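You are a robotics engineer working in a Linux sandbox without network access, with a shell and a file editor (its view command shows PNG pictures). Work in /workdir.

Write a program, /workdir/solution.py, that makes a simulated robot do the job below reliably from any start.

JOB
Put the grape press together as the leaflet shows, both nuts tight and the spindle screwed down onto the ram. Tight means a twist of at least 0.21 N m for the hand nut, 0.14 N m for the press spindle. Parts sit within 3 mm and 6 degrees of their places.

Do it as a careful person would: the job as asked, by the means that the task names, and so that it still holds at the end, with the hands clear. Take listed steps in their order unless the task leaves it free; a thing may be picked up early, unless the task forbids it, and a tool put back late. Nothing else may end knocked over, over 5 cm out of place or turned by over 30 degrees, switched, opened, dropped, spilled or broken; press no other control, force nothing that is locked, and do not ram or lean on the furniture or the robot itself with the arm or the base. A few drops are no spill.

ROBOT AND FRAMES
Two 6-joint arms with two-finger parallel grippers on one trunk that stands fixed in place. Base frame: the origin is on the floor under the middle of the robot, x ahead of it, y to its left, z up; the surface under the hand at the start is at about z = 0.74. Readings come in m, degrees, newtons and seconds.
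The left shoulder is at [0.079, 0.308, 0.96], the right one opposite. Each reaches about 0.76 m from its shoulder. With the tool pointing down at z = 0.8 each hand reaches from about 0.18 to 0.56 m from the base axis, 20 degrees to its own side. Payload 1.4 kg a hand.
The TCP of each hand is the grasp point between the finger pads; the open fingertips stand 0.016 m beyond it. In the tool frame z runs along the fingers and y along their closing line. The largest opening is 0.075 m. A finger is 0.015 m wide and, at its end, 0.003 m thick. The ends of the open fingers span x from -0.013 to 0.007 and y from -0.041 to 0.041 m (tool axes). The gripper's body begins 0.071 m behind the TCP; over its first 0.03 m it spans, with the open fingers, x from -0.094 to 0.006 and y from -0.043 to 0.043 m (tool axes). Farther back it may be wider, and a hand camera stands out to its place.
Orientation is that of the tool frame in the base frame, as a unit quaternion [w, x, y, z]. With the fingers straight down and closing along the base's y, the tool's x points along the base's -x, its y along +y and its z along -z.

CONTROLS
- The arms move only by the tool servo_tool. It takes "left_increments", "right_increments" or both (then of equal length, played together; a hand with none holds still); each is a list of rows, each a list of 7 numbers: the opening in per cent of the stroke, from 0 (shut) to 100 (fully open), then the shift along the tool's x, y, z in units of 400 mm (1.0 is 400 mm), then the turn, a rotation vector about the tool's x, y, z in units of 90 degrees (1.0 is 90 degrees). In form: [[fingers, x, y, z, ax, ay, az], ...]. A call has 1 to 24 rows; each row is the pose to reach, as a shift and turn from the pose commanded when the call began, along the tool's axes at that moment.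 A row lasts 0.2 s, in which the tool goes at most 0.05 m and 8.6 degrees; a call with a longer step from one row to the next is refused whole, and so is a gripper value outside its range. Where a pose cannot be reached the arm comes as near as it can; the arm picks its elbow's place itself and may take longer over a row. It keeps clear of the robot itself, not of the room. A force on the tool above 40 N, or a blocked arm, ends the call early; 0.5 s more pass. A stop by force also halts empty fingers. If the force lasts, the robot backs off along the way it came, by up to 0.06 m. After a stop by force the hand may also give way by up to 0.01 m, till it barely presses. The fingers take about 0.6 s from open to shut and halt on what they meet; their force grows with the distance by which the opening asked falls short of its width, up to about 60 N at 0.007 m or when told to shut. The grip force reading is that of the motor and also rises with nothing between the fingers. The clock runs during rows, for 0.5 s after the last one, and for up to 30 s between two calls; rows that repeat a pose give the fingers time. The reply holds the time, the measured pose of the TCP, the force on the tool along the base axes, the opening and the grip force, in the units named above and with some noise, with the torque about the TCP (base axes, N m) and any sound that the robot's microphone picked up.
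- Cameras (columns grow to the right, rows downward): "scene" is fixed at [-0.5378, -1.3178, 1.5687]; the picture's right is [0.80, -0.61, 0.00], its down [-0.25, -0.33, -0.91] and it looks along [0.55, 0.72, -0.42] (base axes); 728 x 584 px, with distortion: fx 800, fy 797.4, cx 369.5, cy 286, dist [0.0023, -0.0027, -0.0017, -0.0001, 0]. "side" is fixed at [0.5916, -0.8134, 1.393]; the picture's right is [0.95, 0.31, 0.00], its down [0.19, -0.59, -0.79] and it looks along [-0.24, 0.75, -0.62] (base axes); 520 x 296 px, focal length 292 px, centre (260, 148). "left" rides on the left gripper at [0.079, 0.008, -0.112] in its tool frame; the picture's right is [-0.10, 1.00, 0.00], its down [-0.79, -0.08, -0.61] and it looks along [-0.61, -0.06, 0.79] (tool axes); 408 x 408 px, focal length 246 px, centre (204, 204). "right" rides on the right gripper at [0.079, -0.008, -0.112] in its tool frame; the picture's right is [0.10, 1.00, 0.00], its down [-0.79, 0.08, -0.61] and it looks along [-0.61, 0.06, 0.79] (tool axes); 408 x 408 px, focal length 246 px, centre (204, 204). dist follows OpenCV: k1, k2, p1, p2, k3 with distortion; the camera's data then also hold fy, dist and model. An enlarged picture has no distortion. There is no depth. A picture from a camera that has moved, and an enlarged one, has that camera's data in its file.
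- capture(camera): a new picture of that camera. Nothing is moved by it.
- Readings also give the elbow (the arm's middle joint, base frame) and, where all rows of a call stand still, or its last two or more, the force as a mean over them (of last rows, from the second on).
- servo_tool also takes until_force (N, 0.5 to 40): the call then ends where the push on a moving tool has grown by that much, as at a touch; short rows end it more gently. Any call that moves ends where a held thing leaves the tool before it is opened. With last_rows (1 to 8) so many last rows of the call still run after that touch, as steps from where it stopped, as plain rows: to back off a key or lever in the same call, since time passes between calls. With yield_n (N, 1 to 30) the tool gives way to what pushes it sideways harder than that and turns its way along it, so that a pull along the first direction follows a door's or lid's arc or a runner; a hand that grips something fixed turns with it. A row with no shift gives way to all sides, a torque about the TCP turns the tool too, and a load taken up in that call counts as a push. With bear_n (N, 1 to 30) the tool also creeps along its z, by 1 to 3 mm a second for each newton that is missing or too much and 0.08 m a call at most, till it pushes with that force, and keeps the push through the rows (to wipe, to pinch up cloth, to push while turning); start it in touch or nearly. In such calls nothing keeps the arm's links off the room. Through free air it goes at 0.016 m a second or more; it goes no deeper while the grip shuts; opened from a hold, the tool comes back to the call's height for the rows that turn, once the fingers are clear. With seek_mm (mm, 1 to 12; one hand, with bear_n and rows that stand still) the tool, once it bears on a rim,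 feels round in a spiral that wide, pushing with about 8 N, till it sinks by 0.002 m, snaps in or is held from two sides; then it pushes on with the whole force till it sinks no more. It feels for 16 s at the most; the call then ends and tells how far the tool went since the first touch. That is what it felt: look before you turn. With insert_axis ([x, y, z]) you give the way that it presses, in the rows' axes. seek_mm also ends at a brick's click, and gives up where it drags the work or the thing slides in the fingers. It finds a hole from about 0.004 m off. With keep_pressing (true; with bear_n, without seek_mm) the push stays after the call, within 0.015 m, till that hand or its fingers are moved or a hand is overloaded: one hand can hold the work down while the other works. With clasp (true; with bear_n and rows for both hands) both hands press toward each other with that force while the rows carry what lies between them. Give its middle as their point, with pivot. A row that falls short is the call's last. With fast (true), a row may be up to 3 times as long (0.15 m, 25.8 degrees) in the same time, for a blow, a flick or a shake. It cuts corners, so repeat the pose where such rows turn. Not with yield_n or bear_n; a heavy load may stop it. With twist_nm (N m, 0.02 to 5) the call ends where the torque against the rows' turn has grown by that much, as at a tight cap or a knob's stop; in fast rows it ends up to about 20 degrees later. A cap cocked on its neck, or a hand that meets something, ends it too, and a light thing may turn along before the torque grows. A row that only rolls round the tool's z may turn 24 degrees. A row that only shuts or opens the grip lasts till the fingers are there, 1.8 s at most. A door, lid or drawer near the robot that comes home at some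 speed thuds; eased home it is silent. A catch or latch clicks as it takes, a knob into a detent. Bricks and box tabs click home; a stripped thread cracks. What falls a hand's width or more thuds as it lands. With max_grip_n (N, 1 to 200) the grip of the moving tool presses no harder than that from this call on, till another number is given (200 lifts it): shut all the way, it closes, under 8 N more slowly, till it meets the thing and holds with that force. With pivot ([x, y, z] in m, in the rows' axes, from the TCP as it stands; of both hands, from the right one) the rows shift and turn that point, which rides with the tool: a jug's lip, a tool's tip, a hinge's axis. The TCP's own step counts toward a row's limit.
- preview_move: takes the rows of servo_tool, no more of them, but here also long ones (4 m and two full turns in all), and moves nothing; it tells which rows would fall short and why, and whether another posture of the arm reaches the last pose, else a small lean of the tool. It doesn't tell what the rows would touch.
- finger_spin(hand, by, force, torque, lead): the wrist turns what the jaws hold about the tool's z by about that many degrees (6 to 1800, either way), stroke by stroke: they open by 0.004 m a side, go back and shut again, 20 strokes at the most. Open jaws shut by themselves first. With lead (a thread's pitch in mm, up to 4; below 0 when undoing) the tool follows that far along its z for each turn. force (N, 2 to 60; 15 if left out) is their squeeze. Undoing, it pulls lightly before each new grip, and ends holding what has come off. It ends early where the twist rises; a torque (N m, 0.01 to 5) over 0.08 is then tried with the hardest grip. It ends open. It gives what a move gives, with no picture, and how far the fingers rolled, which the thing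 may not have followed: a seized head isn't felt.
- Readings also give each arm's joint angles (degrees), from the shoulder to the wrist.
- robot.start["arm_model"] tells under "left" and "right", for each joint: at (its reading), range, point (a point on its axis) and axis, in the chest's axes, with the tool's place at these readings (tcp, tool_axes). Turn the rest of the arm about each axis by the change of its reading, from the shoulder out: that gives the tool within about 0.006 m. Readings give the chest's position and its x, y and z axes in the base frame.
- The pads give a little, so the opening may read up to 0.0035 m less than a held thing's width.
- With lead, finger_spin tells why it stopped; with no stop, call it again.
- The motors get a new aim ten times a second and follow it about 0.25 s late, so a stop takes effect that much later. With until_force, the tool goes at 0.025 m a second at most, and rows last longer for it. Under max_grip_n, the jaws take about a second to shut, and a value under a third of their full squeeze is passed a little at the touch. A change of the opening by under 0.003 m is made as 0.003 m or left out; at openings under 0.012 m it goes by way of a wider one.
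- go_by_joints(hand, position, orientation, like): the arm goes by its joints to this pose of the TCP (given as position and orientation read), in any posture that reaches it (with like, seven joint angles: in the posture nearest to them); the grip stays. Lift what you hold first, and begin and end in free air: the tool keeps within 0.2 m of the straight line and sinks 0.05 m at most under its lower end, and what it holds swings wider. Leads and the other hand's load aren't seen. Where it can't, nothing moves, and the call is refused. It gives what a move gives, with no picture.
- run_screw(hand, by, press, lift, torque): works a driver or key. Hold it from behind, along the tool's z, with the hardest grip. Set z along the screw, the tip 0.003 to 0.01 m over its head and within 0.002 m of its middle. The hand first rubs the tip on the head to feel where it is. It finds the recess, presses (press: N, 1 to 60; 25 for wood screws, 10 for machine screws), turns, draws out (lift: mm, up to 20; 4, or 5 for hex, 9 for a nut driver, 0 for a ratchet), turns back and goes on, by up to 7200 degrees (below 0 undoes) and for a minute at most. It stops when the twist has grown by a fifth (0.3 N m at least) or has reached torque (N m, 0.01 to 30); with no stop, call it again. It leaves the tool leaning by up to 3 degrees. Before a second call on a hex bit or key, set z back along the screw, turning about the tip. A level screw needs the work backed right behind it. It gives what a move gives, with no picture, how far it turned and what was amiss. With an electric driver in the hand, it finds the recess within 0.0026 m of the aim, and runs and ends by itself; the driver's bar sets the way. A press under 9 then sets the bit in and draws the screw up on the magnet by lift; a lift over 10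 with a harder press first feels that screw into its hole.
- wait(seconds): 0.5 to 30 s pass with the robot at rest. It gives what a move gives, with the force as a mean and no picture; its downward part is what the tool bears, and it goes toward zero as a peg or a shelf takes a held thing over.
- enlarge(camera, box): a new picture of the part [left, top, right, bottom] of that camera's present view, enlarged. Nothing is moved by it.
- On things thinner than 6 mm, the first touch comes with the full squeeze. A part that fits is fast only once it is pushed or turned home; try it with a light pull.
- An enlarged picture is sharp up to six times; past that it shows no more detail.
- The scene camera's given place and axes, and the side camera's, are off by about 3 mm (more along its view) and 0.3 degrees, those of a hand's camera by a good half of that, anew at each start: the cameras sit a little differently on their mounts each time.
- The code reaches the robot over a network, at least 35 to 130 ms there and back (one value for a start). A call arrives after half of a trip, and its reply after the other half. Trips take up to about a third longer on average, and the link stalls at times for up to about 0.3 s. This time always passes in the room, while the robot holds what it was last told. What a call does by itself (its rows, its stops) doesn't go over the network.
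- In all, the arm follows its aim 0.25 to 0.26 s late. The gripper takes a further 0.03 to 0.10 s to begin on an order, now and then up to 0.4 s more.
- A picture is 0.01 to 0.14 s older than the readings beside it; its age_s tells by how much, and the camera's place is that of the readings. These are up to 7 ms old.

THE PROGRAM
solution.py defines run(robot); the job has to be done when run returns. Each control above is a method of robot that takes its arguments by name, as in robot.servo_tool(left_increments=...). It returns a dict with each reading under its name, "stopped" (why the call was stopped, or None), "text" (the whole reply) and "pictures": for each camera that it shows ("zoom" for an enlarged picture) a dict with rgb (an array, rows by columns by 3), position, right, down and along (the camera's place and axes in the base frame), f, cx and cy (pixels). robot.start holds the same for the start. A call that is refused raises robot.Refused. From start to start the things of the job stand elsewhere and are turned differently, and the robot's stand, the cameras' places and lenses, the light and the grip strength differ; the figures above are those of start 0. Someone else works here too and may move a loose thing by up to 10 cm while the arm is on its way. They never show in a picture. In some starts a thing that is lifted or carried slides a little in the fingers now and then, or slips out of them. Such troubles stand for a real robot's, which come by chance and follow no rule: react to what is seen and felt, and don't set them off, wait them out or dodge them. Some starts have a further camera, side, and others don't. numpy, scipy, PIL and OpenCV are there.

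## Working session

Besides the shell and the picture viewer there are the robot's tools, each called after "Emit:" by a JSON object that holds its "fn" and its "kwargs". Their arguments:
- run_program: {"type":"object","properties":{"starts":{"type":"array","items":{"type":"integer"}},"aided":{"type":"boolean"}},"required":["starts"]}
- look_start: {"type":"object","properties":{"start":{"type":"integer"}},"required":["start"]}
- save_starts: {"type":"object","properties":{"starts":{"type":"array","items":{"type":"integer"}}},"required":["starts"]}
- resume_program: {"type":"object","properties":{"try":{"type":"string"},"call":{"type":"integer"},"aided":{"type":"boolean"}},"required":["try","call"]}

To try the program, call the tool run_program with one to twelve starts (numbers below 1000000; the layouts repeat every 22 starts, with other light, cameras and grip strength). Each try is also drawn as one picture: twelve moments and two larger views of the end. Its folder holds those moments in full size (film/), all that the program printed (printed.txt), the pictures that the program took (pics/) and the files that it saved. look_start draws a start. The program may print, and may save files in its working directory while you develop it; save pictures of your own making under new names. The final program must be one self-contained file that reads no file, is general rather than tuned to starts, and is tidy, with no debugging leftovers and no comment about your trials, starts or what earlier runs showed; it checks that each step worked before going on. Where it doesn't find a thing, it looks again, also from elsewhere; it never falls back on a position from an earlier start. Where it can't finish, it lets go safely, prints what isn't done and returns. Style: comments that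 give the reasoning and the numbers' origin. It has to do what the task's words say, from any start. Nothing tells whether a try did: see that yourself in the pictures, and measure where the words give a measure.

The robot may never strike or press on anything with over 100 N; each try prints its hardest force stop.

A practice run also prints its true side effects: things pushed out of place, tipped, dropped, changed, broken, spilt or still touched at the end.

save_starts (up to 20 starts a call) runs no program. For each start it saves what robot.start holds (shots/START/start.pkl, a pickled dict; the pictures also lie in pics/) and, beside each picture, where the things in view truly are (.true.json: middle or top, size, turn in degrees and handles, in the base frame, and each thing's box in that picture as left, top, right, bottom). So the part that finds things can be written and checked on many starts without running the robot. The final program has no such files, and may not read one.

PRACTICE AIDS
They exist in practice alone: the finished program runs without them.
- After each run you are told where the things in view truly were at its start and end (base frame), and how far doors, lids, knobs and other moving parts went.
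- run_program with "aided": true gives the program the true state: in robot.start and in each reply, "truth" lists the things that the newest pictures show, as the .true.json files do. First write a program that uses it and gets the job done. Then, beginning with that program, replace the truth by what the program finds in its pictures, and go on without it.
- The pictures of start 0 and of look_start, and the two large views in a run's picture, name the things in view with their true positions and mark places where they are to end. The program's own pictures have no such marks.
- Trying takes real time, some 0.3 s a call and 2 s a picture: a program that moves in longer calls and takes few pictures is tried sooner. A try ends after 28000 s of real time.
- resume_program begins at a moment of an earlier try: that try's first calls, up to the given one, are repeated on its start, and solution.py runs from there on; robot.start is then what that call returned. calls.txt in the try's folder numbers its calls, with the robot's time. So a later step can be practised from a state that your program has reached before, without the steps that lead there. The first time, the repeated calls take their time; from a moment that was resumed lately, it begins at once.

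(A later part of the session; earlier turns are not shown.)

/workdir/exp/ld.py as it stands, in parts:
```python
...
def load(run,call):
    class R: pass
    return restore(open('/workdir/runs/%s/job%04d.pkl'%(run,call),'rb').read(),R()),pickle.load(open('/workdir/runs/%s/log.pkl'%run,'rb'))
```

```bash
cd /workdir && cat src/e_kinds.py && cat exp/dbg.py resume.sh exp/ed.py exp/heads.sh exp/brief.sh
```

```text
# ---------------------------------------------------------------------------
# The kinds of things: how they lie on the table, and where the fingers can take them
# ---------------------------------------------------------------------------
TABLE = 0.74
UPRIGHT = np.eye(4)
LEANS = range(-50, 71, 10)


def tipped(axis, degrees, height):
    """A way to lie: tipped about an axis, with the origin that many mm over the table."""
    return shift(0, 0, height * MM) @ turn(axis * degrees * DEG)


class Grip:
    """A pose of the tool in a part's frame, with the part's width there."""

    def __init__(self, pose, width, cost=0.0, square=None):
        self.pose, self.width, self.cost, self.square = pose, width, cost, square or self

    @cached_property
    def makeshifts(self):
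        """The same grip a little askew or shallower, for tight spots. Shutting the fingers squares the part up."""
        grips = []
        for tip, cant, twist, back in itertools.product((0, 5), (0, -12, 12, -22, 22), (0, -15, 15, -30, 30), (0, 3)):
            askew = turn(Z * twist * DEG) @ turn(np.array([cant, -tip, 0]) * DEG, Z * 8 * MM)
            back += abs(cant) * DEG * self.width / MM / 3
            grips.append(Grip(self.pose @ askew @ shift(0, 0, -back * MM), self.width + (abs(cant) + abs(twist) / 2) / 8 * MM,
                              self.cost + (abs(cant) + abs(twist)) / 8 + back / 4, self))
        return grips


def grips(point, yaw, leans, depth, width, cost=0.0):
    """Grips with the pads on either side of `point` (mm), which lies `depth` beyond the TCP.

    The tool leans about its closing line, which gains reach. Leaning backward costs more: it puts the
    fingers between the camera and the part's lower end.
    """
    return [Grip(placed(*np.array(point) * MM, yaw * DEG) @ turn(Y * (180 - lean) * DEG) @ shift(0, 0, -depth * MM),
                 width * MM, cost + min(abs(lean), 90) * (0.01 if lean > 0 else 0.04)) for lean in leans]


class Kind:
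    """`period` is the turn about its z (degrees) after which it looks the same; 0 for a smooth round thing.

    `rests` are the ways it can lie. It may be set down in the first few, at the costs given in `wobbles`.
    `mass` (kg) is reckoned from how far it makes the arm sag.
    """

    def __init__(self, name, shape, count, period, mass=0.0, rests=(UPRIGHT,), grips=(), wobbles=(0,)):
        self.name, self.shape, self.count, self.period, self.mass = name, shape, count, period, mass
        self.rests, self.grips, self.wobbles = rests, grips, wobbles
        self.round = period < 90
        self.turns = spins(2, np.arange(0, 360, 15 if self.round else period) * DEG)    # all as good as each other
        self.stuff = int(np.bincount(shape.stuff, TELLING[shape.stuff]).argmax())

    def lying(self, step, rests=None):
        """Its poses on the table, `step` degrees apart, each with its middle over the origin."""
        poses = []
        for rest in rests or self.rests:
            standing = abs(rest[2, 2]) > 0.99
            yaws = np.arange(0, max(self.period, 1) if standing else 360, step)
            rolls = (0, self.period / 2) if self.round and self.period and not standing else (0,)
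            for yaw, roll in itertools.product(yaws, rolls):
                pose = turn(Z * yaw * DEG) @ rest @ turn(Z * roll * DEG)
                poses.append(shift(*-apply(pose, self.shape.middle)[:2], TABLE) @ pose)
        return poses

    def stance(self, pose):
        """The pose with a round thing's roll taken out, so that its y lies level."""
        if not self.round:
            return pose
        axis, T = pose[:3, 2], pose.copy()
        T[:3, 1] = unit(np.cross(axis, X) if abs(axis[2]) > 0.9 else np.cross(Z, axis))
        T[:3, 0] = np.cross(T[:3, 1], axis)
        return T


# The grips keep the fingertips 3 mm or more over what the part stands on, at any lean.
PAN = Kind("pan", pan_shape(), 1, 360)
LEAFLET = Kind("leaflet", leaflet_shape(), 1, 360, rests=[tipped(X, 60, 5)])
HOLDER = Kind("parts holder", holder_shape(), 1, 360)
TUBE_STAND = Kind("spacer holder", tube_stand_shape(), 1, 180)
DISH = Kind("strainer dish", dish_shape(), 1, 0, 0.06,
            grips=[g for y in (-53.5, 53.5) for g in grips((0, y, 13), 0, LEANS[4:], 10, 3)])
SIEVE = sieve_shape()
HALF = Kind("basket half", half_shape(), 2, 360, 0.17,
            grips=[g for stave in range(-60, 61, 20) for side in (-90, 90)
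                   for g in grips(61.7 * radial(stave) + Z * 75, stave + side, LEANS[4:], 4, 8, abs(stave) / 60)]
            + [g for y in (-71, 71) for yaw in (0, 180) for g in grips((EYE_X, y, 72), yaw, LEANS[6:], 6, 29, 4)])
STAPLE = Kind("staple", staple_shape(), 2, 180, 0.03, [UPRIGHT, tipped(X, 90, 6)],
              grips((0, 0, 31.5), 90, range(-30, 31, 10), 9.5, 32) + grips((0, 0, 34), 0, LEANS, 10, 12, 0.5)
              + [g for side in (-1, 1) for g in grips((0, -2.5 * side, 31.5), 90, side * np.arange(40, 131, 10), 11, 32)],
              wobbles=(7, 0.5))
RAM = Kind("ram", ram_shape(), 1, 0, 0.12, grips=grips((0, 0, 88), 0, LEANS, 4, 30))
TUBE = Kind("spacer tube", tube_shape(), 2, 0, 0.05,
            grips=grips((0, 0, 100), 0, LEANS, 4, 19) + grips((0, 0, 80), 0, LEANS, 4, 19, 0.7), wobbles=(1,))
BAR = Kind("crossbar", bar_shape(), 1, 180, 0.2,
           grips=[g for x in (0, -20, 20, -40, 40, -60, 60) for g in grips((x, 0, 15), 0, LEANS, 5, 30, abs(x) / 15)])
NUT = Kind("nut", nut_shape(), 2, 45, 0.02, grips=grips((0, 0, 11.5), 0, LEANS, 10, 31))
SPINDLE = Kind("spindle", spindle_shape(), 1, 60, 0.07, [tipped(Y, 73, 5), tipped(X, 180, SPINDLE_LENGTH), UPRIGHT],
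               grips((0, 0, 74.5), 0, range(-110, 131, 10), 6, 48)
               + [g for z in (25, 42) for side in (-1, 1) for g in grips((0, 0, z), 0, side * np.arange(50, 141, 10), 10, 11, 1)])
# Large things first: once they are known, their pieces can't be taken for small ones.
KINDS = PAN, LEAFLET, HALF, RAM, BAR, HOLDER, DISH, TUBE_STAND, TUBE, SPINDLE, NUT, STAPLE


# ======== development hooks
import pickle,time,traceback,sys
np.set_printoptions(precision=1,suppress=True,linewidth=200)
_L=open('say.txt','w'); G={'pic':0,'call':0,'t':0,'truth':[]}
def say(*a): print('[%d]'%G['call'],*a,file=_L,flush=True)
def v6(s): return '(%s|%s)'%(' '.join('%.1f'%(x/MM) for x in s[:3]),' '.join('%.1f'%(x/DEG) for x in s[3:]))
NAMES={'press pan':PAN,'strainer dish':DISH,'basket half':HALF,'brass staple':STAPLE,'spacer tube':TUBE,'press ram':RAM,'crossbar':BAR,'hand nut':NUT,'press spindle':SPINDLE,'spacer holder':TUBE_STAND,'press parts holder':HOLDER,'press leaflet':LEAFLET}
CEN={PAN:(0,-14,85),HALF:(32,0,42.5),LEAFLET:(0,159,-19.5)}
def centre(kind,pose): return apply(pose,np.array(CEN[kind])*MM if kind in CEN else kind.shape.middle)
class Spy:
    def __init__(s,r): s.r=r; s.start=r.start; s.log=[]; s.Refused=r.Refused
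    def __getattr__(s,n):
        def f(**k):
            G['call']+=1
            try: r=getattr(s.r,n)(**k)
            except s.Refused as e: say('REFUSED',n,e); raise
            G['last']=r; G['t']=r.get('time_s',G['t'])
            if r.get('pictures') and 'truth' in r: t=r['truth']; G['truth']=t['things'] if isinstance(t,dict) else t
            if r.get('pictures'):
                p=next(iter(r['pictures'].values())); G['npic']=G.get('npic',-1)+1; G.setdefault('pics',[]).append((G['npic'],{a:b for a,b in p.items() if a!='rgb'},k.get('box'),G['call']))
            if r.get('stopped'): say('STOP',r['stopped'])
            snd=[l for l in r.get('text','').splitlines() if 'sound' in l.lower() or 'heard' in l.lower()]
            if snd: say('SOUND',snd)
            s.log.append((n,k,{a:b for a,b in r.items() if a not in('pictures','truth')})); return r
        return f
def wrapm(cls,name,before=None,after=None):
    f=getattr(cls,name)
    def g(s,*a,**k):
        if before: before(s,*a,**k)
        r=f(s,*a,**k)
        if after: after(s,r,*a,**k)
        return r
    setattr(cls,name,g)
def tr(thing):
    c=[t for t in G['truth'] if NAMES.get(t['name']) is thing.kind]
    return min(c,key=lambda t:norm(centre(thing.kind,thing.pose)-t['centre'])) if c else None
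def flush_pic():
    if G.get('im') is not None and G.get('drawn'): cv2.imwrite('ov%04d.jpg'%G['imcall'],G['im'],[cv2.IMWRITE_JPEG_QUALITY,85])
    G['im']=None
def _pic(s,view,camera,points=None):
    flush_pic(); G['im']=cv2.resize(view.rgb.astype('u1')[...,::-1],None,fx=1.5,fy=1.5,interpolation=cv2.INTER_CUBIC); G['imcall']=G['call']; G['drawn']=0; G['zoom']=points is not None
wrapm(World,'picture',after=_pic)
def status(fit,im,k=1.5):
    v=fit.view; k=len(im)/v.size[1]; o=fit.shape.outline(inv(fit.pose)[:3,3]); p,l=o[:2]; ok=v.inside(v.project(apply(fit.pose,p)))
    if fit.hidden: ok&=~fit.hidden(l)
    if ok.sum()<2: return
    px,nr,_=trace(v,fit.pose,o.only(ok)); off,cl=v.edges_near(px,nr,2)
    for u,o,c in zip((px+.5)*k-.5,off,cl): cv2.circle(im,tuple((u*16).round().astype(int)),16,(0,255,0) if c>.25 and abs(o)<1.3 else (255,128,0) if c>.25 else (0,0,255),-1,cv2.LINE_AA,4)
def _fit(s,fit,view,camera,thing,*a,**k): G['fit']=fit; G.setdefault('fits',[]).append(fit)
wrapm(World,'fit',after=_fit)
_track=World.track
def track(s,view,camera,thing):
    G['fit']=None; G['fits']=[]; b=inv(camera.pose)@thing.pose; r=_track(s,view,camera,thing); f=G['fit']
    if f is not None and f.pixels>0:
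        status(f,G['im']); G['drawn']=1
        if thing in G.get('watch',()) or r is False:
            G.setdefault('notes',[]).append('%s%s %s %.2f/%.2f/%.2f d%.1f'%('z:' if G['zoom'] else '',thing.kind.name.split()[-1][:4],{True:'ok',False:'GONE',None:'no'}[r],f.share,f.support,f.colour,norm(apply(inv(camera.pose)@thing.pose,thing.shape.middle)-apply(b,thing.shape.middle))/MM))
    return r
World.track=track
_study=Worker.glance
def study(s,thing,place=None,*a,**k):
    G['watch']=[thing]+([place.owner] if place and place.owner else []); G['notes']=[]
    try: return _study(s,thing,place,*a,**k)
    finally:
        o=''; t=tr(thing)
        if place:
            o='miss'+v6(place.miss(thing)); tp=place.owner and tr(place.owner)
            if t and tp:
                R=turn(-Z*tp['yaw']*DEG)[:3,:3]; e=place.owner.pose[:3,:3].T@(centre(thing.kind,thing.pose)-centre(place.owner.kind,place.owner.pose))-R@np.subtract(t['centre'],tp['centre']); o+=' err%s t%s'%(e/MM,t['tilt'])
        elif t: o='tilt%s'%t['tilt']
        say('  study',', '.join(G['notes']),o); G['watch']=[]; flush_pic()
Worker.glance=study
def lean(T): return math.acos(-T[2,2])/DEG
wrapm(Worker,'pick',lambda s,t,g:say('PICK',s.arm.side,t.kind.name,'at',t.middle/MM,'cost %.1f'%g.cost,'t=%.0f'%G['t']),lambda s,r,t,g:say(' held',v6(step_to(g.square.pose,t.grip.pose)),'open %.1f'%(s.arm.opening/MM),'tilt %.0f'%lean(s.hand.pose)))
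wrapm(Worker,'put',lambda s,t,p:say('PUT',s.arm.side,t.kind.name,p.owner and p.owner.kind.name,p.pose[:3,3]/MM,'t=%.0f'%G['t']))
wrapm(Worker,'settle',lambda s,*a:G.update(c0=G['call'],e0=gap(s.hand.pose,a[0])),lambda s,r,T,*a:say('   settle',v6(G['e0']),G['call']-G['c0'],v6(gap(s.hand.pose,T))))
wrapm(Worker,'creep',lambda s,*a:G.update(c0=G['call']),lambda s,r,T,w:say('   creep',w/MM,G['call']-G['c0'],'lag %.1f'%(r/MM),v6(gap(T,s.hand.pose))))
wrapm(Worker,'screw',lambda s,t,th,g,a:say('SCREW',s.arm.side,t.kind.name,'lean %.0f'%lean(g.pose),a[[0,-1]]/DEG,'t=%.0f'%G['t']))
wrapm(Worker,'lower',None,lambda s,r,T,*a:say('   lower',r,v6(gap(T,s.hand.pose))))
wrapm(Worker,'travel',lambda s,q:G.update(c0=G['call']),lambda s,r,q:say('   travel',G['call']-G['c0'],v6(gap(s.arm.tool(q),s.hand.pose))))
def _conf(s,r,thing,camera,rivals):
    t=tr(thing); f=max(G['fits'],key=lambda f:f.merit); g=rivals[0][0]; P=camera.pose@f.pose; e=t and (centre(thing.kind,P)-t['centre'])/MM
    if G.get('im') is not None: status(f,G['im']); G['drawn']=1
    say('  confirm',thing.kind.name,r,'%.2f/%.2f/%.2f'%(g.share,g.support,g.colour),'z %.2f/%.2f'%(f.support,f.colour),np.round(centre(thing.kind,P)/MM),'tilt %.0f'%(math.acos(min(1,P[2,2]))/DEG),e,'WRONG' if t and thing.kind is not LEAFLET and r!=(norm(e)<25) else '')
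wrapm(World,'confirm',lambda *a:G.update(fits=[]),_conf)
wrapm(Job,'survey',None,lambda s,r,*a:say('SURVEY missing',[t.kind.name for t in s.world.things if not t.known]))
_ti=Trouble.__init__
def _tinit(s,*a):
    _ti(s,*a)
    if 'no hand gets' not in a[0]: say('TROUBLE',*a); print('T%d'%G['call'],*a)
Trouble.__init__=_tinit
import io,base64,zlib
def _consts():
    c={'SIEVE':SIEVE}
    for i,k in enumerate(KINDS):
        c['k%d'%i]=k; c['s%d'%i]=k.shape
        for j,g in enumerate(k.grips): c['g%d_%d'%(i,j)]=g
    return c
def snapshot(job,name):
    ids={id(v):k for k,v in _consts().items()}; ids[id(job.world.robot)]='robot'
    for k,v in list(globals().items()):
        if isinstance(v,type) and v.__module__==Job.__module__: ids[id(v)]='C:'+k
    class P(pickle.Pickler):
        def persistent_id(s,o): return ids.get(id(o))
    for c in job.world.cameras.values(): c.whole.rgb=c.whole.tones=c.whole.blind=None
    P(open(name,'wb')).dump(job)
def restore(data,robot):
    c=dict(_consts(),robot=robot)
    class U(pickle.Unpickler):
        def persistent_load(s,k): return globals()[k[2:]] if k.startswith('C:') else c[k]
    return U(io.BytesIO(data)).load()
def _snap(s,goal):
    G['job']=s
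    if G.get('skip'): return
    say('GOAL',goal.kind.name); snapshot(s,'job%04d.pkl'%G['call'])
_ach=Job.achieve
def achieve(s,goal):
    if getattr(goal,'dev_done',0): return
    _snap(s,goal); _ach(s,goal); goal.dev_done=1
Job.achieve=achieve
EV=[]
def _code(place):
    job=G['job']
    if place is None: return None
    if place.owner is None: return ('table',KINDS.index(place.kind),place.local)
    for i,r in enumerate(job.world.racks):
        if r is place: return ('rack',i)
    for i,st in enumerate(job.steps):
        for j,g in enumerate(st):
            if g is place: return ('goal',i,j)
            if getattr(g,'start',None) is place: return ('start',i,j)
def _th(t): return (KINDS.index(t.kind),t.middle,t.held)
def event(cls,name,enc):
    f=getattr(cls,name)
    def g(s,*a,**k):
        if G.get('inev'): return f(s,*a,**k)
        w=G['job'].world; G['inev']=1; G['pics']=[]; e=dict(name=name,call=G['call'],arms=[(h.arm.q.copy(),h.arm.read.copy(),h.arm.opening) for h in w.hands],**enc(s,*a,**k))
        try: return f(s,*a,**k)
        finally: G['inev']=0; e['pics']=G['pics']; e['truth']=G['truth']; EV.append(e)
    setattr(cls,name,g)
event(World,'look',lambda s,h,*a:dict(side=h.arm.side))
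event(World,'search',lambda s,h,*a:dict(side=h.arm.side))
event(Worker,'study',lambda s,t,p=None:dict(side=s.arm.side,thing=_th(t),place=_code(p)))
event(Worker,'glance',lambda s,t,p=None,m=0:dict(side=s.arm.side,thing=_th(t),place=_code(p)))
event(World,'bed',lambda s,t,p:dict(thing=_th(t),place=_code(p)))
event(World,'grasp',lambda s,h,t,g:dict(side=h.arm.side,thing=_th(t),grip=g.pose))
event(World,'release',lambda s,t,p:dict(thing=_th(t),place=_code(p)))
wrapm(Job,'__init__',None,lambda s,r,robot:G.update(job=s))
RESUME=None
def _resumed(robot):
    G['call']=RESUME[0]; job=restore(zlib.decompress(base64.b64decode(RESUME[1])),robot); G['job']=job
    for s in job.world.sockets+[g for st in job.steps for g in st]+[g.start for st in job.steps for g in st if hasattr(g,'start')]: s.__dict__.setdefault('wobble',0)
    if len(RESUME)>2: return RESUME[2](job)
    for step in job.steps:
        for goal in sorted(step, key=lambda goal: -apply(goal.pose, goal.kind.shape.middle)[0]): job.achieve(goal)
    for w in job.workers.values(): w.park()
_run0=run
def _run(robot): return _resumed(robot) if RESUME else _run0(robot)
def run(robot):
    robot=Spy(robot); t0=time.time(); c0=time.process_time()
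    try: _run(robot)
    except BaseException: say(traceback.format_exc()); print(traceback.format_exc()[-120:])
    finally:
        flush_pic(); pickle.dump(robot.log,open('log.pkl','wb')); pickle.dump((robot.start,EV),open('events.pkl','wb')); print('calls',G['call'],'real %.0f cpu %.0f sim %.0f'%(time.time()-t0,time.process_time()-c0,G['t']))
#!/bin/bash
# resume.sh RUNDIR CALL [extra.py]
cd /workdir
python3 - "$@" > /tmp/res.py <<'P'
import sys,base64,zlib
print("RESUME=[%d,%r]"%(int(sys.argv[2]),base64.b64encode(zlib.compress(open('runs/%s/job%04d.pkl'%(sys.argv[1],int(sys.argv[2])),'rb').read())).decode()))
P
./build.sh exp/dbg.py /tmp/res.py $3
def sub(f,a,b,n=1):
    f=f if '/' in f else __import__('glob').glob('/workdir/src/%s_*.py'%f)[0]
    s=open(f).read(); assert s.count(a)>=1,(f,a); open(f,'w').write(s.replace(a,b) if n==0 else s.replace(a,b,n))
def cut(f,a,b,new):
    f=f if '/' in f else __import__('glob').glob('/workdir/src/%s_*.py'%f)[0]
    s=open(f).read(); i=s.index(a); j=s.index(b,i) if b else len(s); open(f,'w').write(s[:i]+new+s[j:])
#!/bin/bash
grep -E "PICK|PUT|GOAL|TROUBLE|STOP|SOUND|SCREW|SURVEY|REFUSED" /workdir/runs/$1/say.txt | grep -v "missing \[\]" | sed -E 's/ +/ /g' | cut -c1-150 | head -${2:-60}
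#!/bin/bash
# brief.sh RUN from to [width]
awk -v a=${2:-0} -v b=${3:-99999} '{n=substr($1,2)+0} n>=a && n<=b' /workdir/runs/$1/say.txt | sed -E 's/ ok [0-9.]+\/([0-9.]+)\/[0-9.]+ d/ \1 d/g; s/ +/ /g' | cut -c1-${4:-190}
```

```bash
cd /workdir && ls runs | tail -8; exp/brief.sh 021_start0 560 2000 170 2>/dev/null | head -90 || ls runs/021*
```

```text
020_start1
020_start3
020_start4
020_start6
020_start7
020_start8
020_start9
021_start0
[561] creep [0. 0. 6.] 2 lag 1.7 (0.2 -0.1 1.7|-0.0 0.1 -0.1)
[561] lower True (0.2 -0.1 0.7|-0.0 0.1 -0.1)
[566] study pan 0.89 d0.5, cros 1.00 d0.6, z:pan 0.91 d0.2, z:cros 1.00 d0.4 miss(0.5 0.0 0.5|0.1 -0.0 -0.2) err[ 0.7 0.1 -0.5] t0
[567] GOAL nut
[567] SURVEY missing []
[567] PICK left nut at [ 328.8 -274.4 749.3] cost 0.5 t=834
[569] travel 2 (2.3 -4.1 7.3|-0.9 -0.1 -0.3)
[571] study nut 0.96 d1.4, z:nut 0.89 d0.3 tilt0
[574] settle (-2.5 1.2 -2.3|0.3 0.0 0.1) 2 (0.2 -0.2 0.3|0.0 -0.1 0.2)
[576] study nut 0.95 d0.3, z:nut 0.90 d0.1 tilt0
[576] settle (1.1 -1.4 1.5|-0.1 -0.3 0.3) 0 (1.1 -1.4 1.5|-0.1 -0.3 0.3)
[581] settle (-1.8 5.0 -8.8|1.0 0.7 0.0) 4 (-0.1 0.4 -0.7|0.1 0.1 -0.3)
[585] study nut 0.93 d1.7, z:nut 0.96 d0.3 tilt1
[585] held (1.0 0.2 0.5|0.1 0.0 -0.1) open 30.7 tilt 51
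[585] PUT left nut pan [484.3 154.6 895.2] t=853
[587] travel 2 (1.1 -2.5 7.0|-0.2 -0.6 -0.3)
[589] study pan 1.00 d3.1, nut 0.95 d0.1, z:pan 0.99 d0.2, z:nut 0.97 d0.2 miss(-0.1 -3.5 54.1|-1.0 -0.8 0.0) err[ 0.8 2.1 -1. ] t1
[590] settle (0.9 0.0 2.0|-0.0 -0.4 0.1) 0 (0.9 0.0 2.0|-0.0 -0.4 0.1)
[592] study pan 0.95 d0.5, nut 0.90 d0.1, z:pan 0.96 d0.2, z:nut 0.88 d0.0 miss(-2.6 0.8 24.2|0.1 0.4 0.0) err[0.1 2. 0.1] t0
[593] settle (2.6 -0.3 1.8|0.1 -0.4 0.2) 1 (1.2 -0.1 1.8|0.0 -0.4 -0.1)
[596] creep [0. 0. 8.] 3 lag 0.1 (0.3 -0.1 0.1|-0.1 -0.1 -0.1)
[598] study pan 0.90 d0.4, nut 0.93 d0.1, z:pan 0.91 d0.1, z:nut 0.91 d0.1 miss(-0.7 1.0 17.9|-0.1 -0.0 0.0) err[ 0.6 1.9 -0.2] t0
[604] settle (0.9 -0.9 0.1|0.1 0.1 0.1) 6 (0.8 0.1 -1.2|-0.2 0.2 -0.1)
[610] creep [ 0. 0. 19.] 6 lag 1.4 (1.7 -0.3 1.4|-0.2 -0.2 -0.1)
[610] lower True (1.7 -0.3 0.4|-0.2 -0.2 -0.1)
[615] study pan 0.88 d1.7, nut 0.95 d1.1, z:pan 0.97 d0.1, z:nut 0.89 d0.1 miss(1.3 -1.3 -0.0|0.0 -0.1 0.0) err[ 0.5 2.2 -0.1] t0
[616] SCREW left nut lean 20 [ 60. -105.] t=882
[618] travel 2 (-1.0 -1.6 0.8|-0.4 -0.3 -0.2)
[620] study nut 0.95 d1.3, z:nut 0.88 d0.1 tilt0
[622] settle (-0.2 1.6 -0.2|0.2 0.2 0.1) 1 (-0.3 1.4 -0.3|0.2 0.2 0.1)
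[624] study nut 0.93 d0.2, z:nut 0.84 d0.1 tilt0
[625] settle (0.2 2.7 0.1|0.2 0.2 0.3) 1 (0.8 0.5 0.3|-0.0 -0.2 0.2)
[626] settle (0.7 -0.1 -0.5|-0.1 -0.4 0.1) 0 (0.7 -0.1 -0.5|-0.1 -0.4 0.1)
[628] stroke 0 False -105.0 [-0. 0. 0.1] 30.7 (0.4 0.0 -1.6|0.3 0.0 0.3)
[631] settle (0.5 -0.2 0.1|0.0 0.1 0.3) 0 (0.5 -0.2 0.1|0.0 0.1 0.3)
[633] stroke 1 False -105.0 [0.1 0.1 0. ] 31.5 (-0.6 -2.5 0.2|-0.4 -0.1 0.2)
[636] settle (0.1 0.8 -0.5|-0.0 0.2 0.1) 0 (0.1 0.8 -0.5|-0.0 0.2 0.1)
[638] STOP stopped in row 5 (left hand): the torque grew by the amount asked; the commanded pose is now the measured one
[638] TROUBLE the left arm was stopped: stopped in row 5 (left hand): the torque grew by the amount asked; the commanded pose is now the measured one
[641] SURVEY missing []
[641] SCREW left nut lean 20 [ 60. -105.] t=936
[642] travel 1 (-0.3 -0.7 0.0|0.1 -0.1 -0.2)
[644] study nut 0.97 d0.7, z:nut 0.88 d0.6 tilt0
[645] settle (0.3 -0.3 1.4|-0.2 -0.4 -0.2) 0 (0.3 -0.3 1.4|-0.2 -0.4 -0.2)
[647] study nut 0.96 d0.2, z:nut 0.88 d0.2 tilt0
[647] settle (0.4 0.4 1.5|-0.2 -0.3 -0.0) 0 (0.4 0.4 1.5|-0.2 -0.3 -0.0)
[649] settle (1.0 0.5 2.4|-0.2 -0.3 -0.1) 1 (0.4 -0.5 1.3|0.1 -0.3 -0.2)
[651] stroke 0 False -105.0 [-0. -0.2 0. ] 31.2 (-0.7 0.3 1.8|0.5 0.1 0.3)
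[654] settle (-0.1 0.1 -0.7|-0.1 0.1 0.2) 0 (-0.1 0.1 -0.7|-0.1 0.1 0.2)
[656] stroke 1 False -105.0 [-0. -0.2 0.1] 30.599999999999998 (-1.4 -2.3 0.0|0.2 0.3 -0.4)
[659] settle (0.3 -0.4 -0.5|-0.0 0.4 0.3) 0 (0.3 -0.4 -0.5|-0.0 0.4 0.3)
[661] stroke 2 False -105.0 [0. 0.1 0.1] 31.3 (-1.8 -2.0 0.2|0.1 0.0 0.3)
[666] study pan 0.99 d1.0, nut 0.98 d0.1, z:pan 0.98 d0.0, z:nut 0.88 d0.1 miss(0.1 -0.4 5.2|-0.0 0.1 -0.0) err[0.1 0.5 0.1] t0
[666] settle (-1.6 -0.3 -1.4|-0.2 0.4 0.2) 0 (-1.6 -0.3 -1.4|-0.2 0.4 0.2)
[668] stroke 3 False -105.0 [0. 0.1 0. ] 30.599999999999998 (-1.2 -1.7 0.9|0.1 -0.3 0.4)
[671] settle (-0.1 0.9 -0.7|0.1 -0.1 0.5) 0 (-0.1 0.9 -0.7|0.1 -0.1 0.5)
[673] stroke 4 False -105.0 [0. 0. 0.] 31.3 (-0.6 -0.3 0.0|0.5 -0.2 0.2)
[676] settle (-0.5 1.0 -1.5|0.0 0.2 0.2) 0 (-0.5 1.0 -1.5|0.0 0.2 0.2)
[678] stroke 5 False -105.0 [-0.1 -0.2 0. ] 30.599999999999998 (-0.7 -0.5 1.0|0.3 0.3 0.1)
[683] study pan 1.00 d0.1, nut 0.94 d0.2, z:pan 1.00 d0.0, z:nut 0.85 d0.1 miss(0.2 0.2 3.5|-0.0 -0.1 0.0) err[ 0.1 0.7 -0.6] t0
[683] settle (0.4 1.2 -1.1|-0.3 0.3 0.6) 0 (0.4 1.2 -1.1|-0.3 0.3 0.6)
[685] stroke 6 False -105.0 [0.1 0.2 0. ] 31.3 (-0.8 0.3 1.3|0.4 -0.1 0.2)
[688] settle (-0.4 0.2 -0.9|0.0 0.5 0.3) 0 (-0.4 0.2 -0.9|0.0 0.5 0.3)
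[690] STOP stopped in row 4 (left hand): the torque grew by the amount asked; the commanded pose is now the measured one
[690] TROUBLE the left arm was stopped: stopped in row 4 (left hand): the torque grew by the amount asked; the commanded pose is now the measured one
[693] SURVEY missing []
[693] SCREW left nut lean 20 [ 60. -105.] t=1065
[694] travel 1 (1.5 0.1 2.1|0.0 -0.4 -0.1)
[696] study nut 0.98 d0.5, z:nut 0.86 d0.3 tilt0
[698] settle (0.4 -1.8 0.8|-0.3 -0.1 -0.0) 1 (1.3 -0.0 0.4|-0.3 -0.1 -0.0)
[700] study nut 0.97 d0.1, z:nut 0.85 d0.1 tilt0
[700] settle (1.1 0.2 -0.7|-0.2 0.1 -0.0) 0 (1.1 0.2 -0.7|-0.2 0.1 -0.0)
[706] settle (-0.2 1.7 -0.7|0.0 0.2 0.4) 5 (0.6 0.0 0.8|-0.0 -0.1 0.0)
[708] stroke 0 False -105.0 [ 0. -0.1 0. ] 31.099999999999998 (-0.6 0.1 -1.0|0.2 0.4 0.1)
[711] settle (0.5 -0.8 1.5|0.1 0.1 0.1) 0 (0.5 -0.8 1.5|0.1 0.1 0.1)
[713] stroke 1 False -105.0 [-0. -0.1 0. ] 31.5 (-1.1 -1.7 -1.5|0.2 0.2 0.3)
[716] settle (-0.4 -1.3 0.7|0.1 0.1 0.2) 0 (-0.4 -1.3 0.7|0.1 0.1 0.2)
[718] STOP stopped in row 3 (left hand): the torque grew by the amount asked; the commanded pose is now the measured one
[718] TROUBLE the left arm was stopped: stopped in row 3 (left hand): the torque grew by the amount asked; the commanded pose is now the measured one
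[721] SURVEY missing []
[721] SCREW left nut lean 20 [ 60. -105.] t=1119
[722] travel 1 (0.8 -0.3 0.1|-0.1 -0.0 0.1)
[724] study nut 0.96 d0.1, z:nut 0.84 d0.1 tilt0
[725] settle (-1.2 -0.7 -0.1|0.1 -0.0 -0.2) 0 (-1.2 -0.7 -0.1|0.1 -0.0 -0.2)
[727] study nut 0.96 d0.2, z:nut 0.89 d0.1 tilt0
[727] settle (-0.6 0.5 -0.1|0.0 0.2 -0.0) 0 (-0.6 0.5 -0.1|0.0 0.2 -0.0)
[728] settle (-0.5 0.5 -0.8|0.0 -0.1 -0.1) 0 (-0.5 0.5 -0.8|0.0 -0.1 -0.1)
[730] stroke 0 False -105.0 [0.1 0.1 0.1] 31.099999999999998 (-0.9 -0.4 -3.3|0.3 0.4 0.1)
[733] settle (0.1 -0.7 0.1|-0.2 0.2 0.1) 0 (0.1 -0.7 0.1|-0.2 0.2 0.1)
[735] stroke 1 False -105.0 [0.1 0.1 0.1] 31.5 (-1.9 -2.8 -1.2|-0.4 0.2 0.8)
```

```bash
cd /workdir && cat src/f_belief.py && sed -n 1,121p src/a_math.py | grep -E "^def |^[A-Z]" 
```

```text
# ---------------------------------------------------------------------------
# One Kalman filter holds the errors of the arms, the cameras and the things together. The
# readings are off by millimetres and degrees, so every picture also calibrates the arm.
# ---------------------------------------------------------------------------
class Frame:
    """A pose relative to a parent frame (None: the base), known to within a small step along its own axes."""

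    def __init__(self, belief, parent, local, doubt):
        self.belief, self.parent, self.local = belief, parent, local
        self.terms = belief.add(self, doubt)

    @property
    def pose(self):
        return self.local if self.parent is None else self.parent.pose @ self.local

    def motions(self):
        """How each of the filter's terms would move this frame, told in the base frame."""
        M = self.belief.motions(self.parent)
        M[:, self.terms] += adjoint(self.pose)
        return M

    def correct(self, error):
        self.local = moved(self.local, error)


class Hand(Frame):
    """Where an arm's tool truly is: each joint's reading is off by a fixed part and one that wanders with posture."""

    FIXED, WANDER, BACKLASH = 1.2 * DEG, 0.2 * DEG, 0.03 * DEG

    def __init__(self, belief, arm):
        super().__init__(belief, None, None, np.diag(np.repeat([self.FIXED, self.WANDER], 6)) ** 2)
        self.arm, self.errors, self.aged_at = arm, np.zeros(12), arm.q

    @property
    def offset(self):
        return self.errors[:6] + self.errors[6:]

    @property
    def q(self):
        return self.arm.q + self.offset

    @property
    def pose(self):
        return self.arm.tool(self.q)

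    def motions(self):
        M = self.belief.motions(None)
        M[:, self.terms] = np.tile(adjoint(shift(*self.pose[:3, 3])) @ self.arm.jacobian(self.q), 2)
        return M

    def correct(self, error):
        self.errors += error

    def age(self):
        """Forgets the wandering part as far as the arm has moved; a joint that has stirred may have backlash."""
        travel = np.abs(self.arm.q - self.aged_at)
        self.aged_at = self.arm.q
        kept = math.exp(-norm(travel) / (120 * DEG))
        terms, P = np.arange(self.terms.start + 6, self.terms.stop), self.belief.doubt
        self.errors[6:] *= kept
        P[terms] *= kept
        P[:, terms] *= kept
        P[terms, terms] += (1 - kept ** 2) * self.WANDER ** 2 + np.minimum(travel / 4, self.BACKLASH) ** 2


class Belief:
    def __init__(self):
        self.frames, self.doubt = [], np.zeros((0, 0))

    def add(self, frame, doubt):
        terms = slice(len(self.doubt), len(self.doubt) + len(doubt))
        self.doubt = np.pad(self.doubt, (0, len(doubt)))
        self.doubt[terms, terms] = doubt
        self.frames.append(frame)
        return terms

    def motions(self, frame):
        return np.zeros((6, len(self.doubt))) if frame is None else frame.motions()

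    def between(self, frame, other):
        """The frame's pose in the other's, and how the filter's terms move it along its own axes."""
        pose = frame.pose
        H = adjoint(inv(pose)) @ (frame.motions() - self.motions(other))
        return pose if other is None else inv(other.pose) @ pose, H

    def doubt_between(self, frame, other):
        H = self.between(frame, other)[1]
        return H @ self.doubt @ H.T

    def loosen(self, frame, doubt):
        self.doubt[frame.terms, frame.terms] += doubt

    def restart(self, frame, parent, local, doubt):
        frame.parent, frame.local = parent, local
        self.doubt[frame.terms] = self.doubt[:, frame.terms] = 0
        self.loosen(frame, doubt)

    def attach(self, frame, parent):
        """Lets the frame ride on another parent from now on."""
        local, H = self.between(frame, parent)
        frame.parent, frame.local = parent, local
        change = np.eye(len(self.doubt))
        change[frame.terms] = H
        self.doubt = change @ self.doubt @ change.T

    def fuse(self, frame, other, pose, weight, pull=0):
        """Takes in that the frame lies at `pose` in the other's, with that inverse covariance."""
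        total = np.zeros(len(self.doubt))
        for _ in range(2):
            expected, H = self.between(frame, other)
            gain = self.doubt @ H.T @ np.linalg.inv(np.eye(6) + weight @ H @ self.doubt @ H.T)
            errors = gain @ (weight @ (step_to(expected, pose) + H @ total) + pull)
            for each in self.frames:
                each.correct((errors - total)[each.terms])
            total = errors
        self.doubt -= gain @ weight @ H @ self.doubt
        self.doubt = (self.doubt + self.doubt.T) / 2
MM = 0.001
DEG = math.pi / 180
X, Y, Z = np.eye(3)
def unit(v):
def norm(v):
def lengths(v):
def wrap(angle):
def shift(x=0.0, y=0.0, z=0.0):
def turn(vector, about=None):
def turn_of(T):
def inv(T):
def apply(T, points):
def nudged(T, step):
def gap(A, B):
def moved(T, step):
def step_to(A, B):
def adjoint(T):
def spread(mm, degrees):
def ramp(value, zero, one):
def placed(x, y, z, yaw=0.0):
def yaw_of(T):
def swing(a, b):
```

```bash
cd /workdir && python3 - <<'P'
import pickle,numpy as np
L=pickle.load(open('runs/021_start0/log.pkl','rb'))
print(len(L))
off=473
for i,(n,k,r) in enumerate(L):
    c=off+i+1
    if 626<=c<=672 or 688<=c<=692:
        if n in('capture','enlarge'): continue
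        print(c,n[:5],len(k.get('left_increments',[])),{a:b for a,b in k.items() if a in('twist_nm','max_grip_n')},r['left_ft_force'],r['left_ft_torque'],r['left_opening'],r['left_grasp_force'],r['time_s'])
print(L[638-off-1][2]['text'])
P
```

```text
270
626 servo 9 {} [1.3, -1.1, 1.0] [-0.02, 0.02, 0.02] 0.0667 0.1 893.5
627 servo 1 {'max_grip_n': 10} [-0.1, -0.6, 0.4] [-0.03, -0.08, 0.02] 0.0307 12.4 897.4
628 servo 24 {'twist_nm': 0.15} [-0.3, 0.3, 0.0] [-0.01, 0.0, 0.05] 0.0307 12.2 902.8
629 servo 1 {} [-1.8, -0.1, 0.2] [0.02, -0.04, 0.03] 0.0547 0.0 903.8
630 servo 24 {} [-2.5, 2.0, -1.3] [-0.01, -0.02, -0.03] 0.0547 0.1 909.2
631 servo 1 {} [-1.8, 1.6, -0.7] [-0.02, -0.03, -0.02] 0.0547 0.2 910.0
632 servo 1 {'max_grip_n': 10} [-0.3, 0.6, 0.0] [0.02, 0.05, 0.0] 0.0315 9.7 912.4
633 servo 24 {'twist_nm': 0.15} [-1.5, 0.6, -0.5] [0.05, 0.1, 0.01] 0.0315 10.0 919.0
634 servo 1 {} [-0.5, 0.1, -0.2] [0.0, 0.0, 0.03] 0.0554 0.0 920.0
635 servo 24 {} [-2.3, 1.5, -0.9] [-0.05, -0.05, -0.01] 0.0554 0.1 925.5
636 servo 1 {} [-1.2, 1.6, 0.2] [-0.02, 0.01, 0.0] 0.0554 0.1 926.2
637 servo 1 {'max_grip_n': 10} [-0.7, 0.1, 0.6] [-0.06, -0.03, -0.01] 0.0306 12.0 929.4
638 servo 24 {'twist_nm': 0.15} [-2.2, 0.5, -1.5] [0.13, 0.07, -0.03] 0.0306 12.9 931.1
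639 go_by 0 {} [1.0, 1.0, -0.2] [0.08, 0.05, -0.03] 0.0306 12.1 931.9
640 servo 7 {} [1.3, 3.0, -13.2] [-0.05, -0.04, 0.01] 0.0306 11.8 933.9
641 servo 6 {} [-0.3, 0.7, -11.6] [-0.1, -0.08, 0.01] 0.0306 12.1 935.7
642 servo 5 {} [0.4, -0.3, 1.0] [-0.01, 0.01, 0.0] 0.0666 0.0 937.7
645 servo 3 {} [1.9, -0.6, -0.2] [0.04, 0.0, -0.01] 0.0666 0.2 939.6
648 servo 9 {} [2.3, -1.1, 0.6] [0.02, -0.03, 0.01] 0.0666 0.0 942.6
649 go_by 0 {} [-0.7, -0.1, -1.3] [0.01, 0.0, -0.04] 0.0666 0.1 943.4
650 servo 1 {'max_grip_n': 10} [-0.6, -0.1, -0.3] [-0.08, -0.11, -0.03] 0.0312 12.7 947.1
651 servo 24 {'twist_nm': 0.15} [-2.2, -0.1, -0.3] [-0.02, -0.21, 0.02] 0.0312 12.1 952.5
652 servo 1 {} [0.6, -0.7, 0.0] [-0.03, 0.04, -0.02] 0.0553 0.1 953.5
653 servo 24 {} [-1.7, 1.9, -0.5] [-0.04, 0.02, -0.02] 0.0553 0.1 959.0
654 servo 1 {} [-1.7, 1.0, -0.1] [0.01, -0.01, 0.02] 0.0553 0.1 959.8
655 servo 1 {'max_grip_n': 10} [-1.0, 1.7, 0.9] [0.0, 0.06, -0.01] 0.0307 13.8 962.1
656 servo 24 {'twist_nm': 0.15} [-5.4, 0.2, 0.1] [-0.01, -0.24, 0.06] 0.0306 13.5 968.4
657 servo 1 {} [-1.4, 0.8, 0.4] [0.0, 0.03, -0.01] 0.0545 0.1 969.4
658 servo 24 {} [-1.9, 1.7, -1.5] [-0.03, -0.01, -0.05] 0.0545 0.1 974.8
659 servo 1 {} [-1.5, 1.1, -0.3] [-0.03, -0.01, -0.03] 0.0545 0.1 975.6
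660 servo 1 {'max_grip_n': 10} [-0.8, 0.9, -0.1] [-0.09, -0.1, -0.03] 0.0313 10.3 978.0
661 servo 24 {'twist_nm': 0.15} [-2.5, -0.4, 0.0] [0.02, 0.09, 0.08] 0.0313 10.3 983.4
662 servo 1 {} [-2.1, 0.0, -0.7] [-0.02, -0.03, 0.02] 0.0553 0.0 984.4
663 servo 24 {} [-3.0, 1.3, -0.9] [-0.01, 0.02, 0.0] 0.0553 0.1 989.9
664 servo 1 {} [-1.8, 0.4, -1.6] [-0.03, -0.01, -0.03] 0.0553 0.0 990.7
667 servo 1 {'max_grip_n': 10} [-0.8, 0.5, 0.2] [-0.03, 0.0, -0.03] 0.0306 12.5 994.8
668 servo 24 {'twist_nm': 0.15} [-1.6, 0.1, 0.3] [0.0, 0.09, 0.03] 0.0306 12.4 1001.1
669 servo 1 {} [-1.2, 0.5, -0.7] [0.02, 0.0, 0.02] 0.0545 0.1 1002.1
670 servo 24 {} [-1.5, 2.2, -1.2] [-0.03, -0.02, -0.03] 0.0545 0.1 1007.5
671 servo 1 {} [-1.5, 1.4, 0.4] [-0.01, 0.01, 0.01] 0.0545 0.0 1008.3
672 servo 1 {'max_grip_n': 10} [-0.5, 0.7, 0.2] [-0.08, 0.03, -0.06] 0.0313 10.3 1010.7
688 servo 1 {} [-2.3, 1.7, -0.5] [0.0, -0.04, 0.0] 0.0553 0.2 1056.2
689 servo 1 {'max_grip_n': 10} [-2.1, 0.1, 0.9] [-0.07, -0.13, 0.01] 0.0306 13.8 1058.6
690 servo 24 {'twist_nm': 0.15} [-1.4, 0.1, -1.8] [0.11, 0.22, -0.05] 0.0306 14.2 1060.0
691 go_by 0 {} [1.5, -0.8, 0.1] [0.06, 0.18, 0.03] 0.0306 14.6 1060.8
692 servo 7 {} [0.6, 2.7, -12.2] [-0.06, -0.07, -0.06] 0.0306 9.4 1063.3
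time_s: 931.1
left_position: [0.4868, 0.1389, 0.918]
left_orientation: [0.189, -0.318, 0.928, 0.05]
left_ft_force: [-2.2, 0.5, -1.5]
left_ft_torque: [0.13, 0.07, -0.03]
left_opening: 0.0306
left_grasp_force: 12.9
left_joint angles: [22.9, 35.2, 0.0, 72.0, 59.9, 108.7, 58.6]
left_elbow: [0.2188, 0.233, 1.1762]
right_position: [0.1416, -0.4698, 1.0343]
right_orientation: [0.065, 0.511, 0.856, -0.042]
right_ft_force: [-0.1, 0.1, 0.4]
right_ft_torque: [0.0, 0.01, 0.01]
right_opening: 0.0428
right_grasp_force: 0.1
right_joint angles: [-63.9, -15.2, 0.0, 104.3, 82.0, 89.9, -2.3]
right_elbow: [0.038, -0.256, 1.2149]
left joints allow a turn about the tool's z of: [180.0, -50.0]
chest position: [0.0, -0.0, 0.96]
chest axes: [[1.0, 0.0, 0.0], [0.0, 1.0, 0.0], [0.0, 0.0, 1.0]]
stopped in row 5 (left hand): the torque grew by the amount asked; the commanded pose is now the measured one
```

```bash
cd /workdir && ls runs/021_start0 | grep -v "^ov" | head -20; tail -30 runs/021_start0/printed.txt | cut -c1-250; sed -n 1,60p src/c_shapes.py
```

```text
calls.txt
events.pkl
film
film.png
job0473.pkl
job0520.pkl
job0567.pkl
log.pkl
pics
printed.txt
say.txt
solution.py
T638 the left arm was stopped: stopped in row 5 (left hand): the torque grew by the amount asked; the commanded pose is now the measured one
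T690 the left arm was stopped: stopped in row 4 (left hand): the torque grew by the amount asked; the commanded pose is now the measured one
T718 the left arm was stopped: stopped in row 3 (left hand): the torque grew by the amount asked; the commanded pose is now the measured one
T740 the left arm was stopped: stopped in row 5 (left hand): the torque grew by the amount asked; the commanded pose is now the measured one
T743 giving up
  ~~~~^^^^^^^^
  File "solution.py", line 2341, in achieve
    raise Trouble("giving up")
<run_path>.Trouble: giving up

calls 743 real 412 cpu 26 sim 1168


# ---------------------------------------------------------------------------
# Shapes: edges to find a thing by, solids to keep clear of and to be hidden by
# ---------------------------------------------------------------------------
RED, WARM, BLACK, PALE, STEEL = range(5)    # paint; wood and brass; knobs; white plastic; bare metal
TELLING = np.array([1, 1, 1, 0.25, 0.15])   # how much each colour says: the table is pale too, and steel mirrors
OUT, IN, UP, DOWN = (1, 0), (-1, 0), (0, 1), (0, -1)    # face normals of round things: radial, axial
ENDLESS = 9000.0
FINEST = 4000


def radial(degrees):
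    angles = np.asarray(degrees) * DEG
    return np.stack([np.cos(angles), np.sin(angles), 0 * angles], axis=-1)


class Outline(NamedTuple):
    """Edge samples: points, the same just off the surface, the piece of edge that each stands for, the number
    of its edge, and how far it is bound to show in a picture."""
    points: np.ndarray
    lifted: np.ndarray
    pieces: np.ndarray
    edges: np.ndarray
    bound: np.ndarray

    def only(self, which):
        return Outline(*(column[which] for column in self))


class Shape:
    """Built in mm, kept in m.

    An edge is a row of samples, each with its two faces' normals. A sharp edge shows while either face
    does. A bevelled one shows only as the outline, its radius out from the sample, and so does the flank
    of a cylinder (side +1 or -1). A solid is what a box and an upright ring have in common.
    `finest` is the largest picture, in pixels a metre, that the shape is true enough for.
    """

    def __init__(self, spacing, finest=FINEST):
        self.spacing, self.finest, self.samples, self.solids, self.marks = spacing, finest, [], [], []

    def edge(self, points, tangents, a, b, length, bevel=0.0, side=0):
        count = len(points)
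        columns = [np.broadcast_to(v, (count, 3)) for v in (points * MM, tangents, a, b)]
        alike = np.tile([bevel * MM, side, length * MM / count, len(self.samples)], (count, 1))
        self.samples.append(np.c_[(*columns, alike)])

    def shares(self, length):
        count = max(2, round(length / self.spacing))
        return (np.arange(count) + 0.5) / count

    def line(self, start, end, a, b, bevel=0.0, side=0):
        way = np.subtract(end, start, dtype=float)
        self.edge(start + np.outer(self.shares(norm(way)), way), unit(way), a, b, norm(way), bevel, side)

    def arc(self, centre, radius, a, b, start=0, end=360, bevel=0.0):
        length = radius * (end - start) * DEG
        out = radial(start + (end - start) * self.shares(max(length, self.spacing * (end - start) / 24)))
        self.edge(centre + radius * out, np.cross(Z, out), out * a[0] + Z * a[1], out * b[0] + Z * b[1], length, bevel)
```

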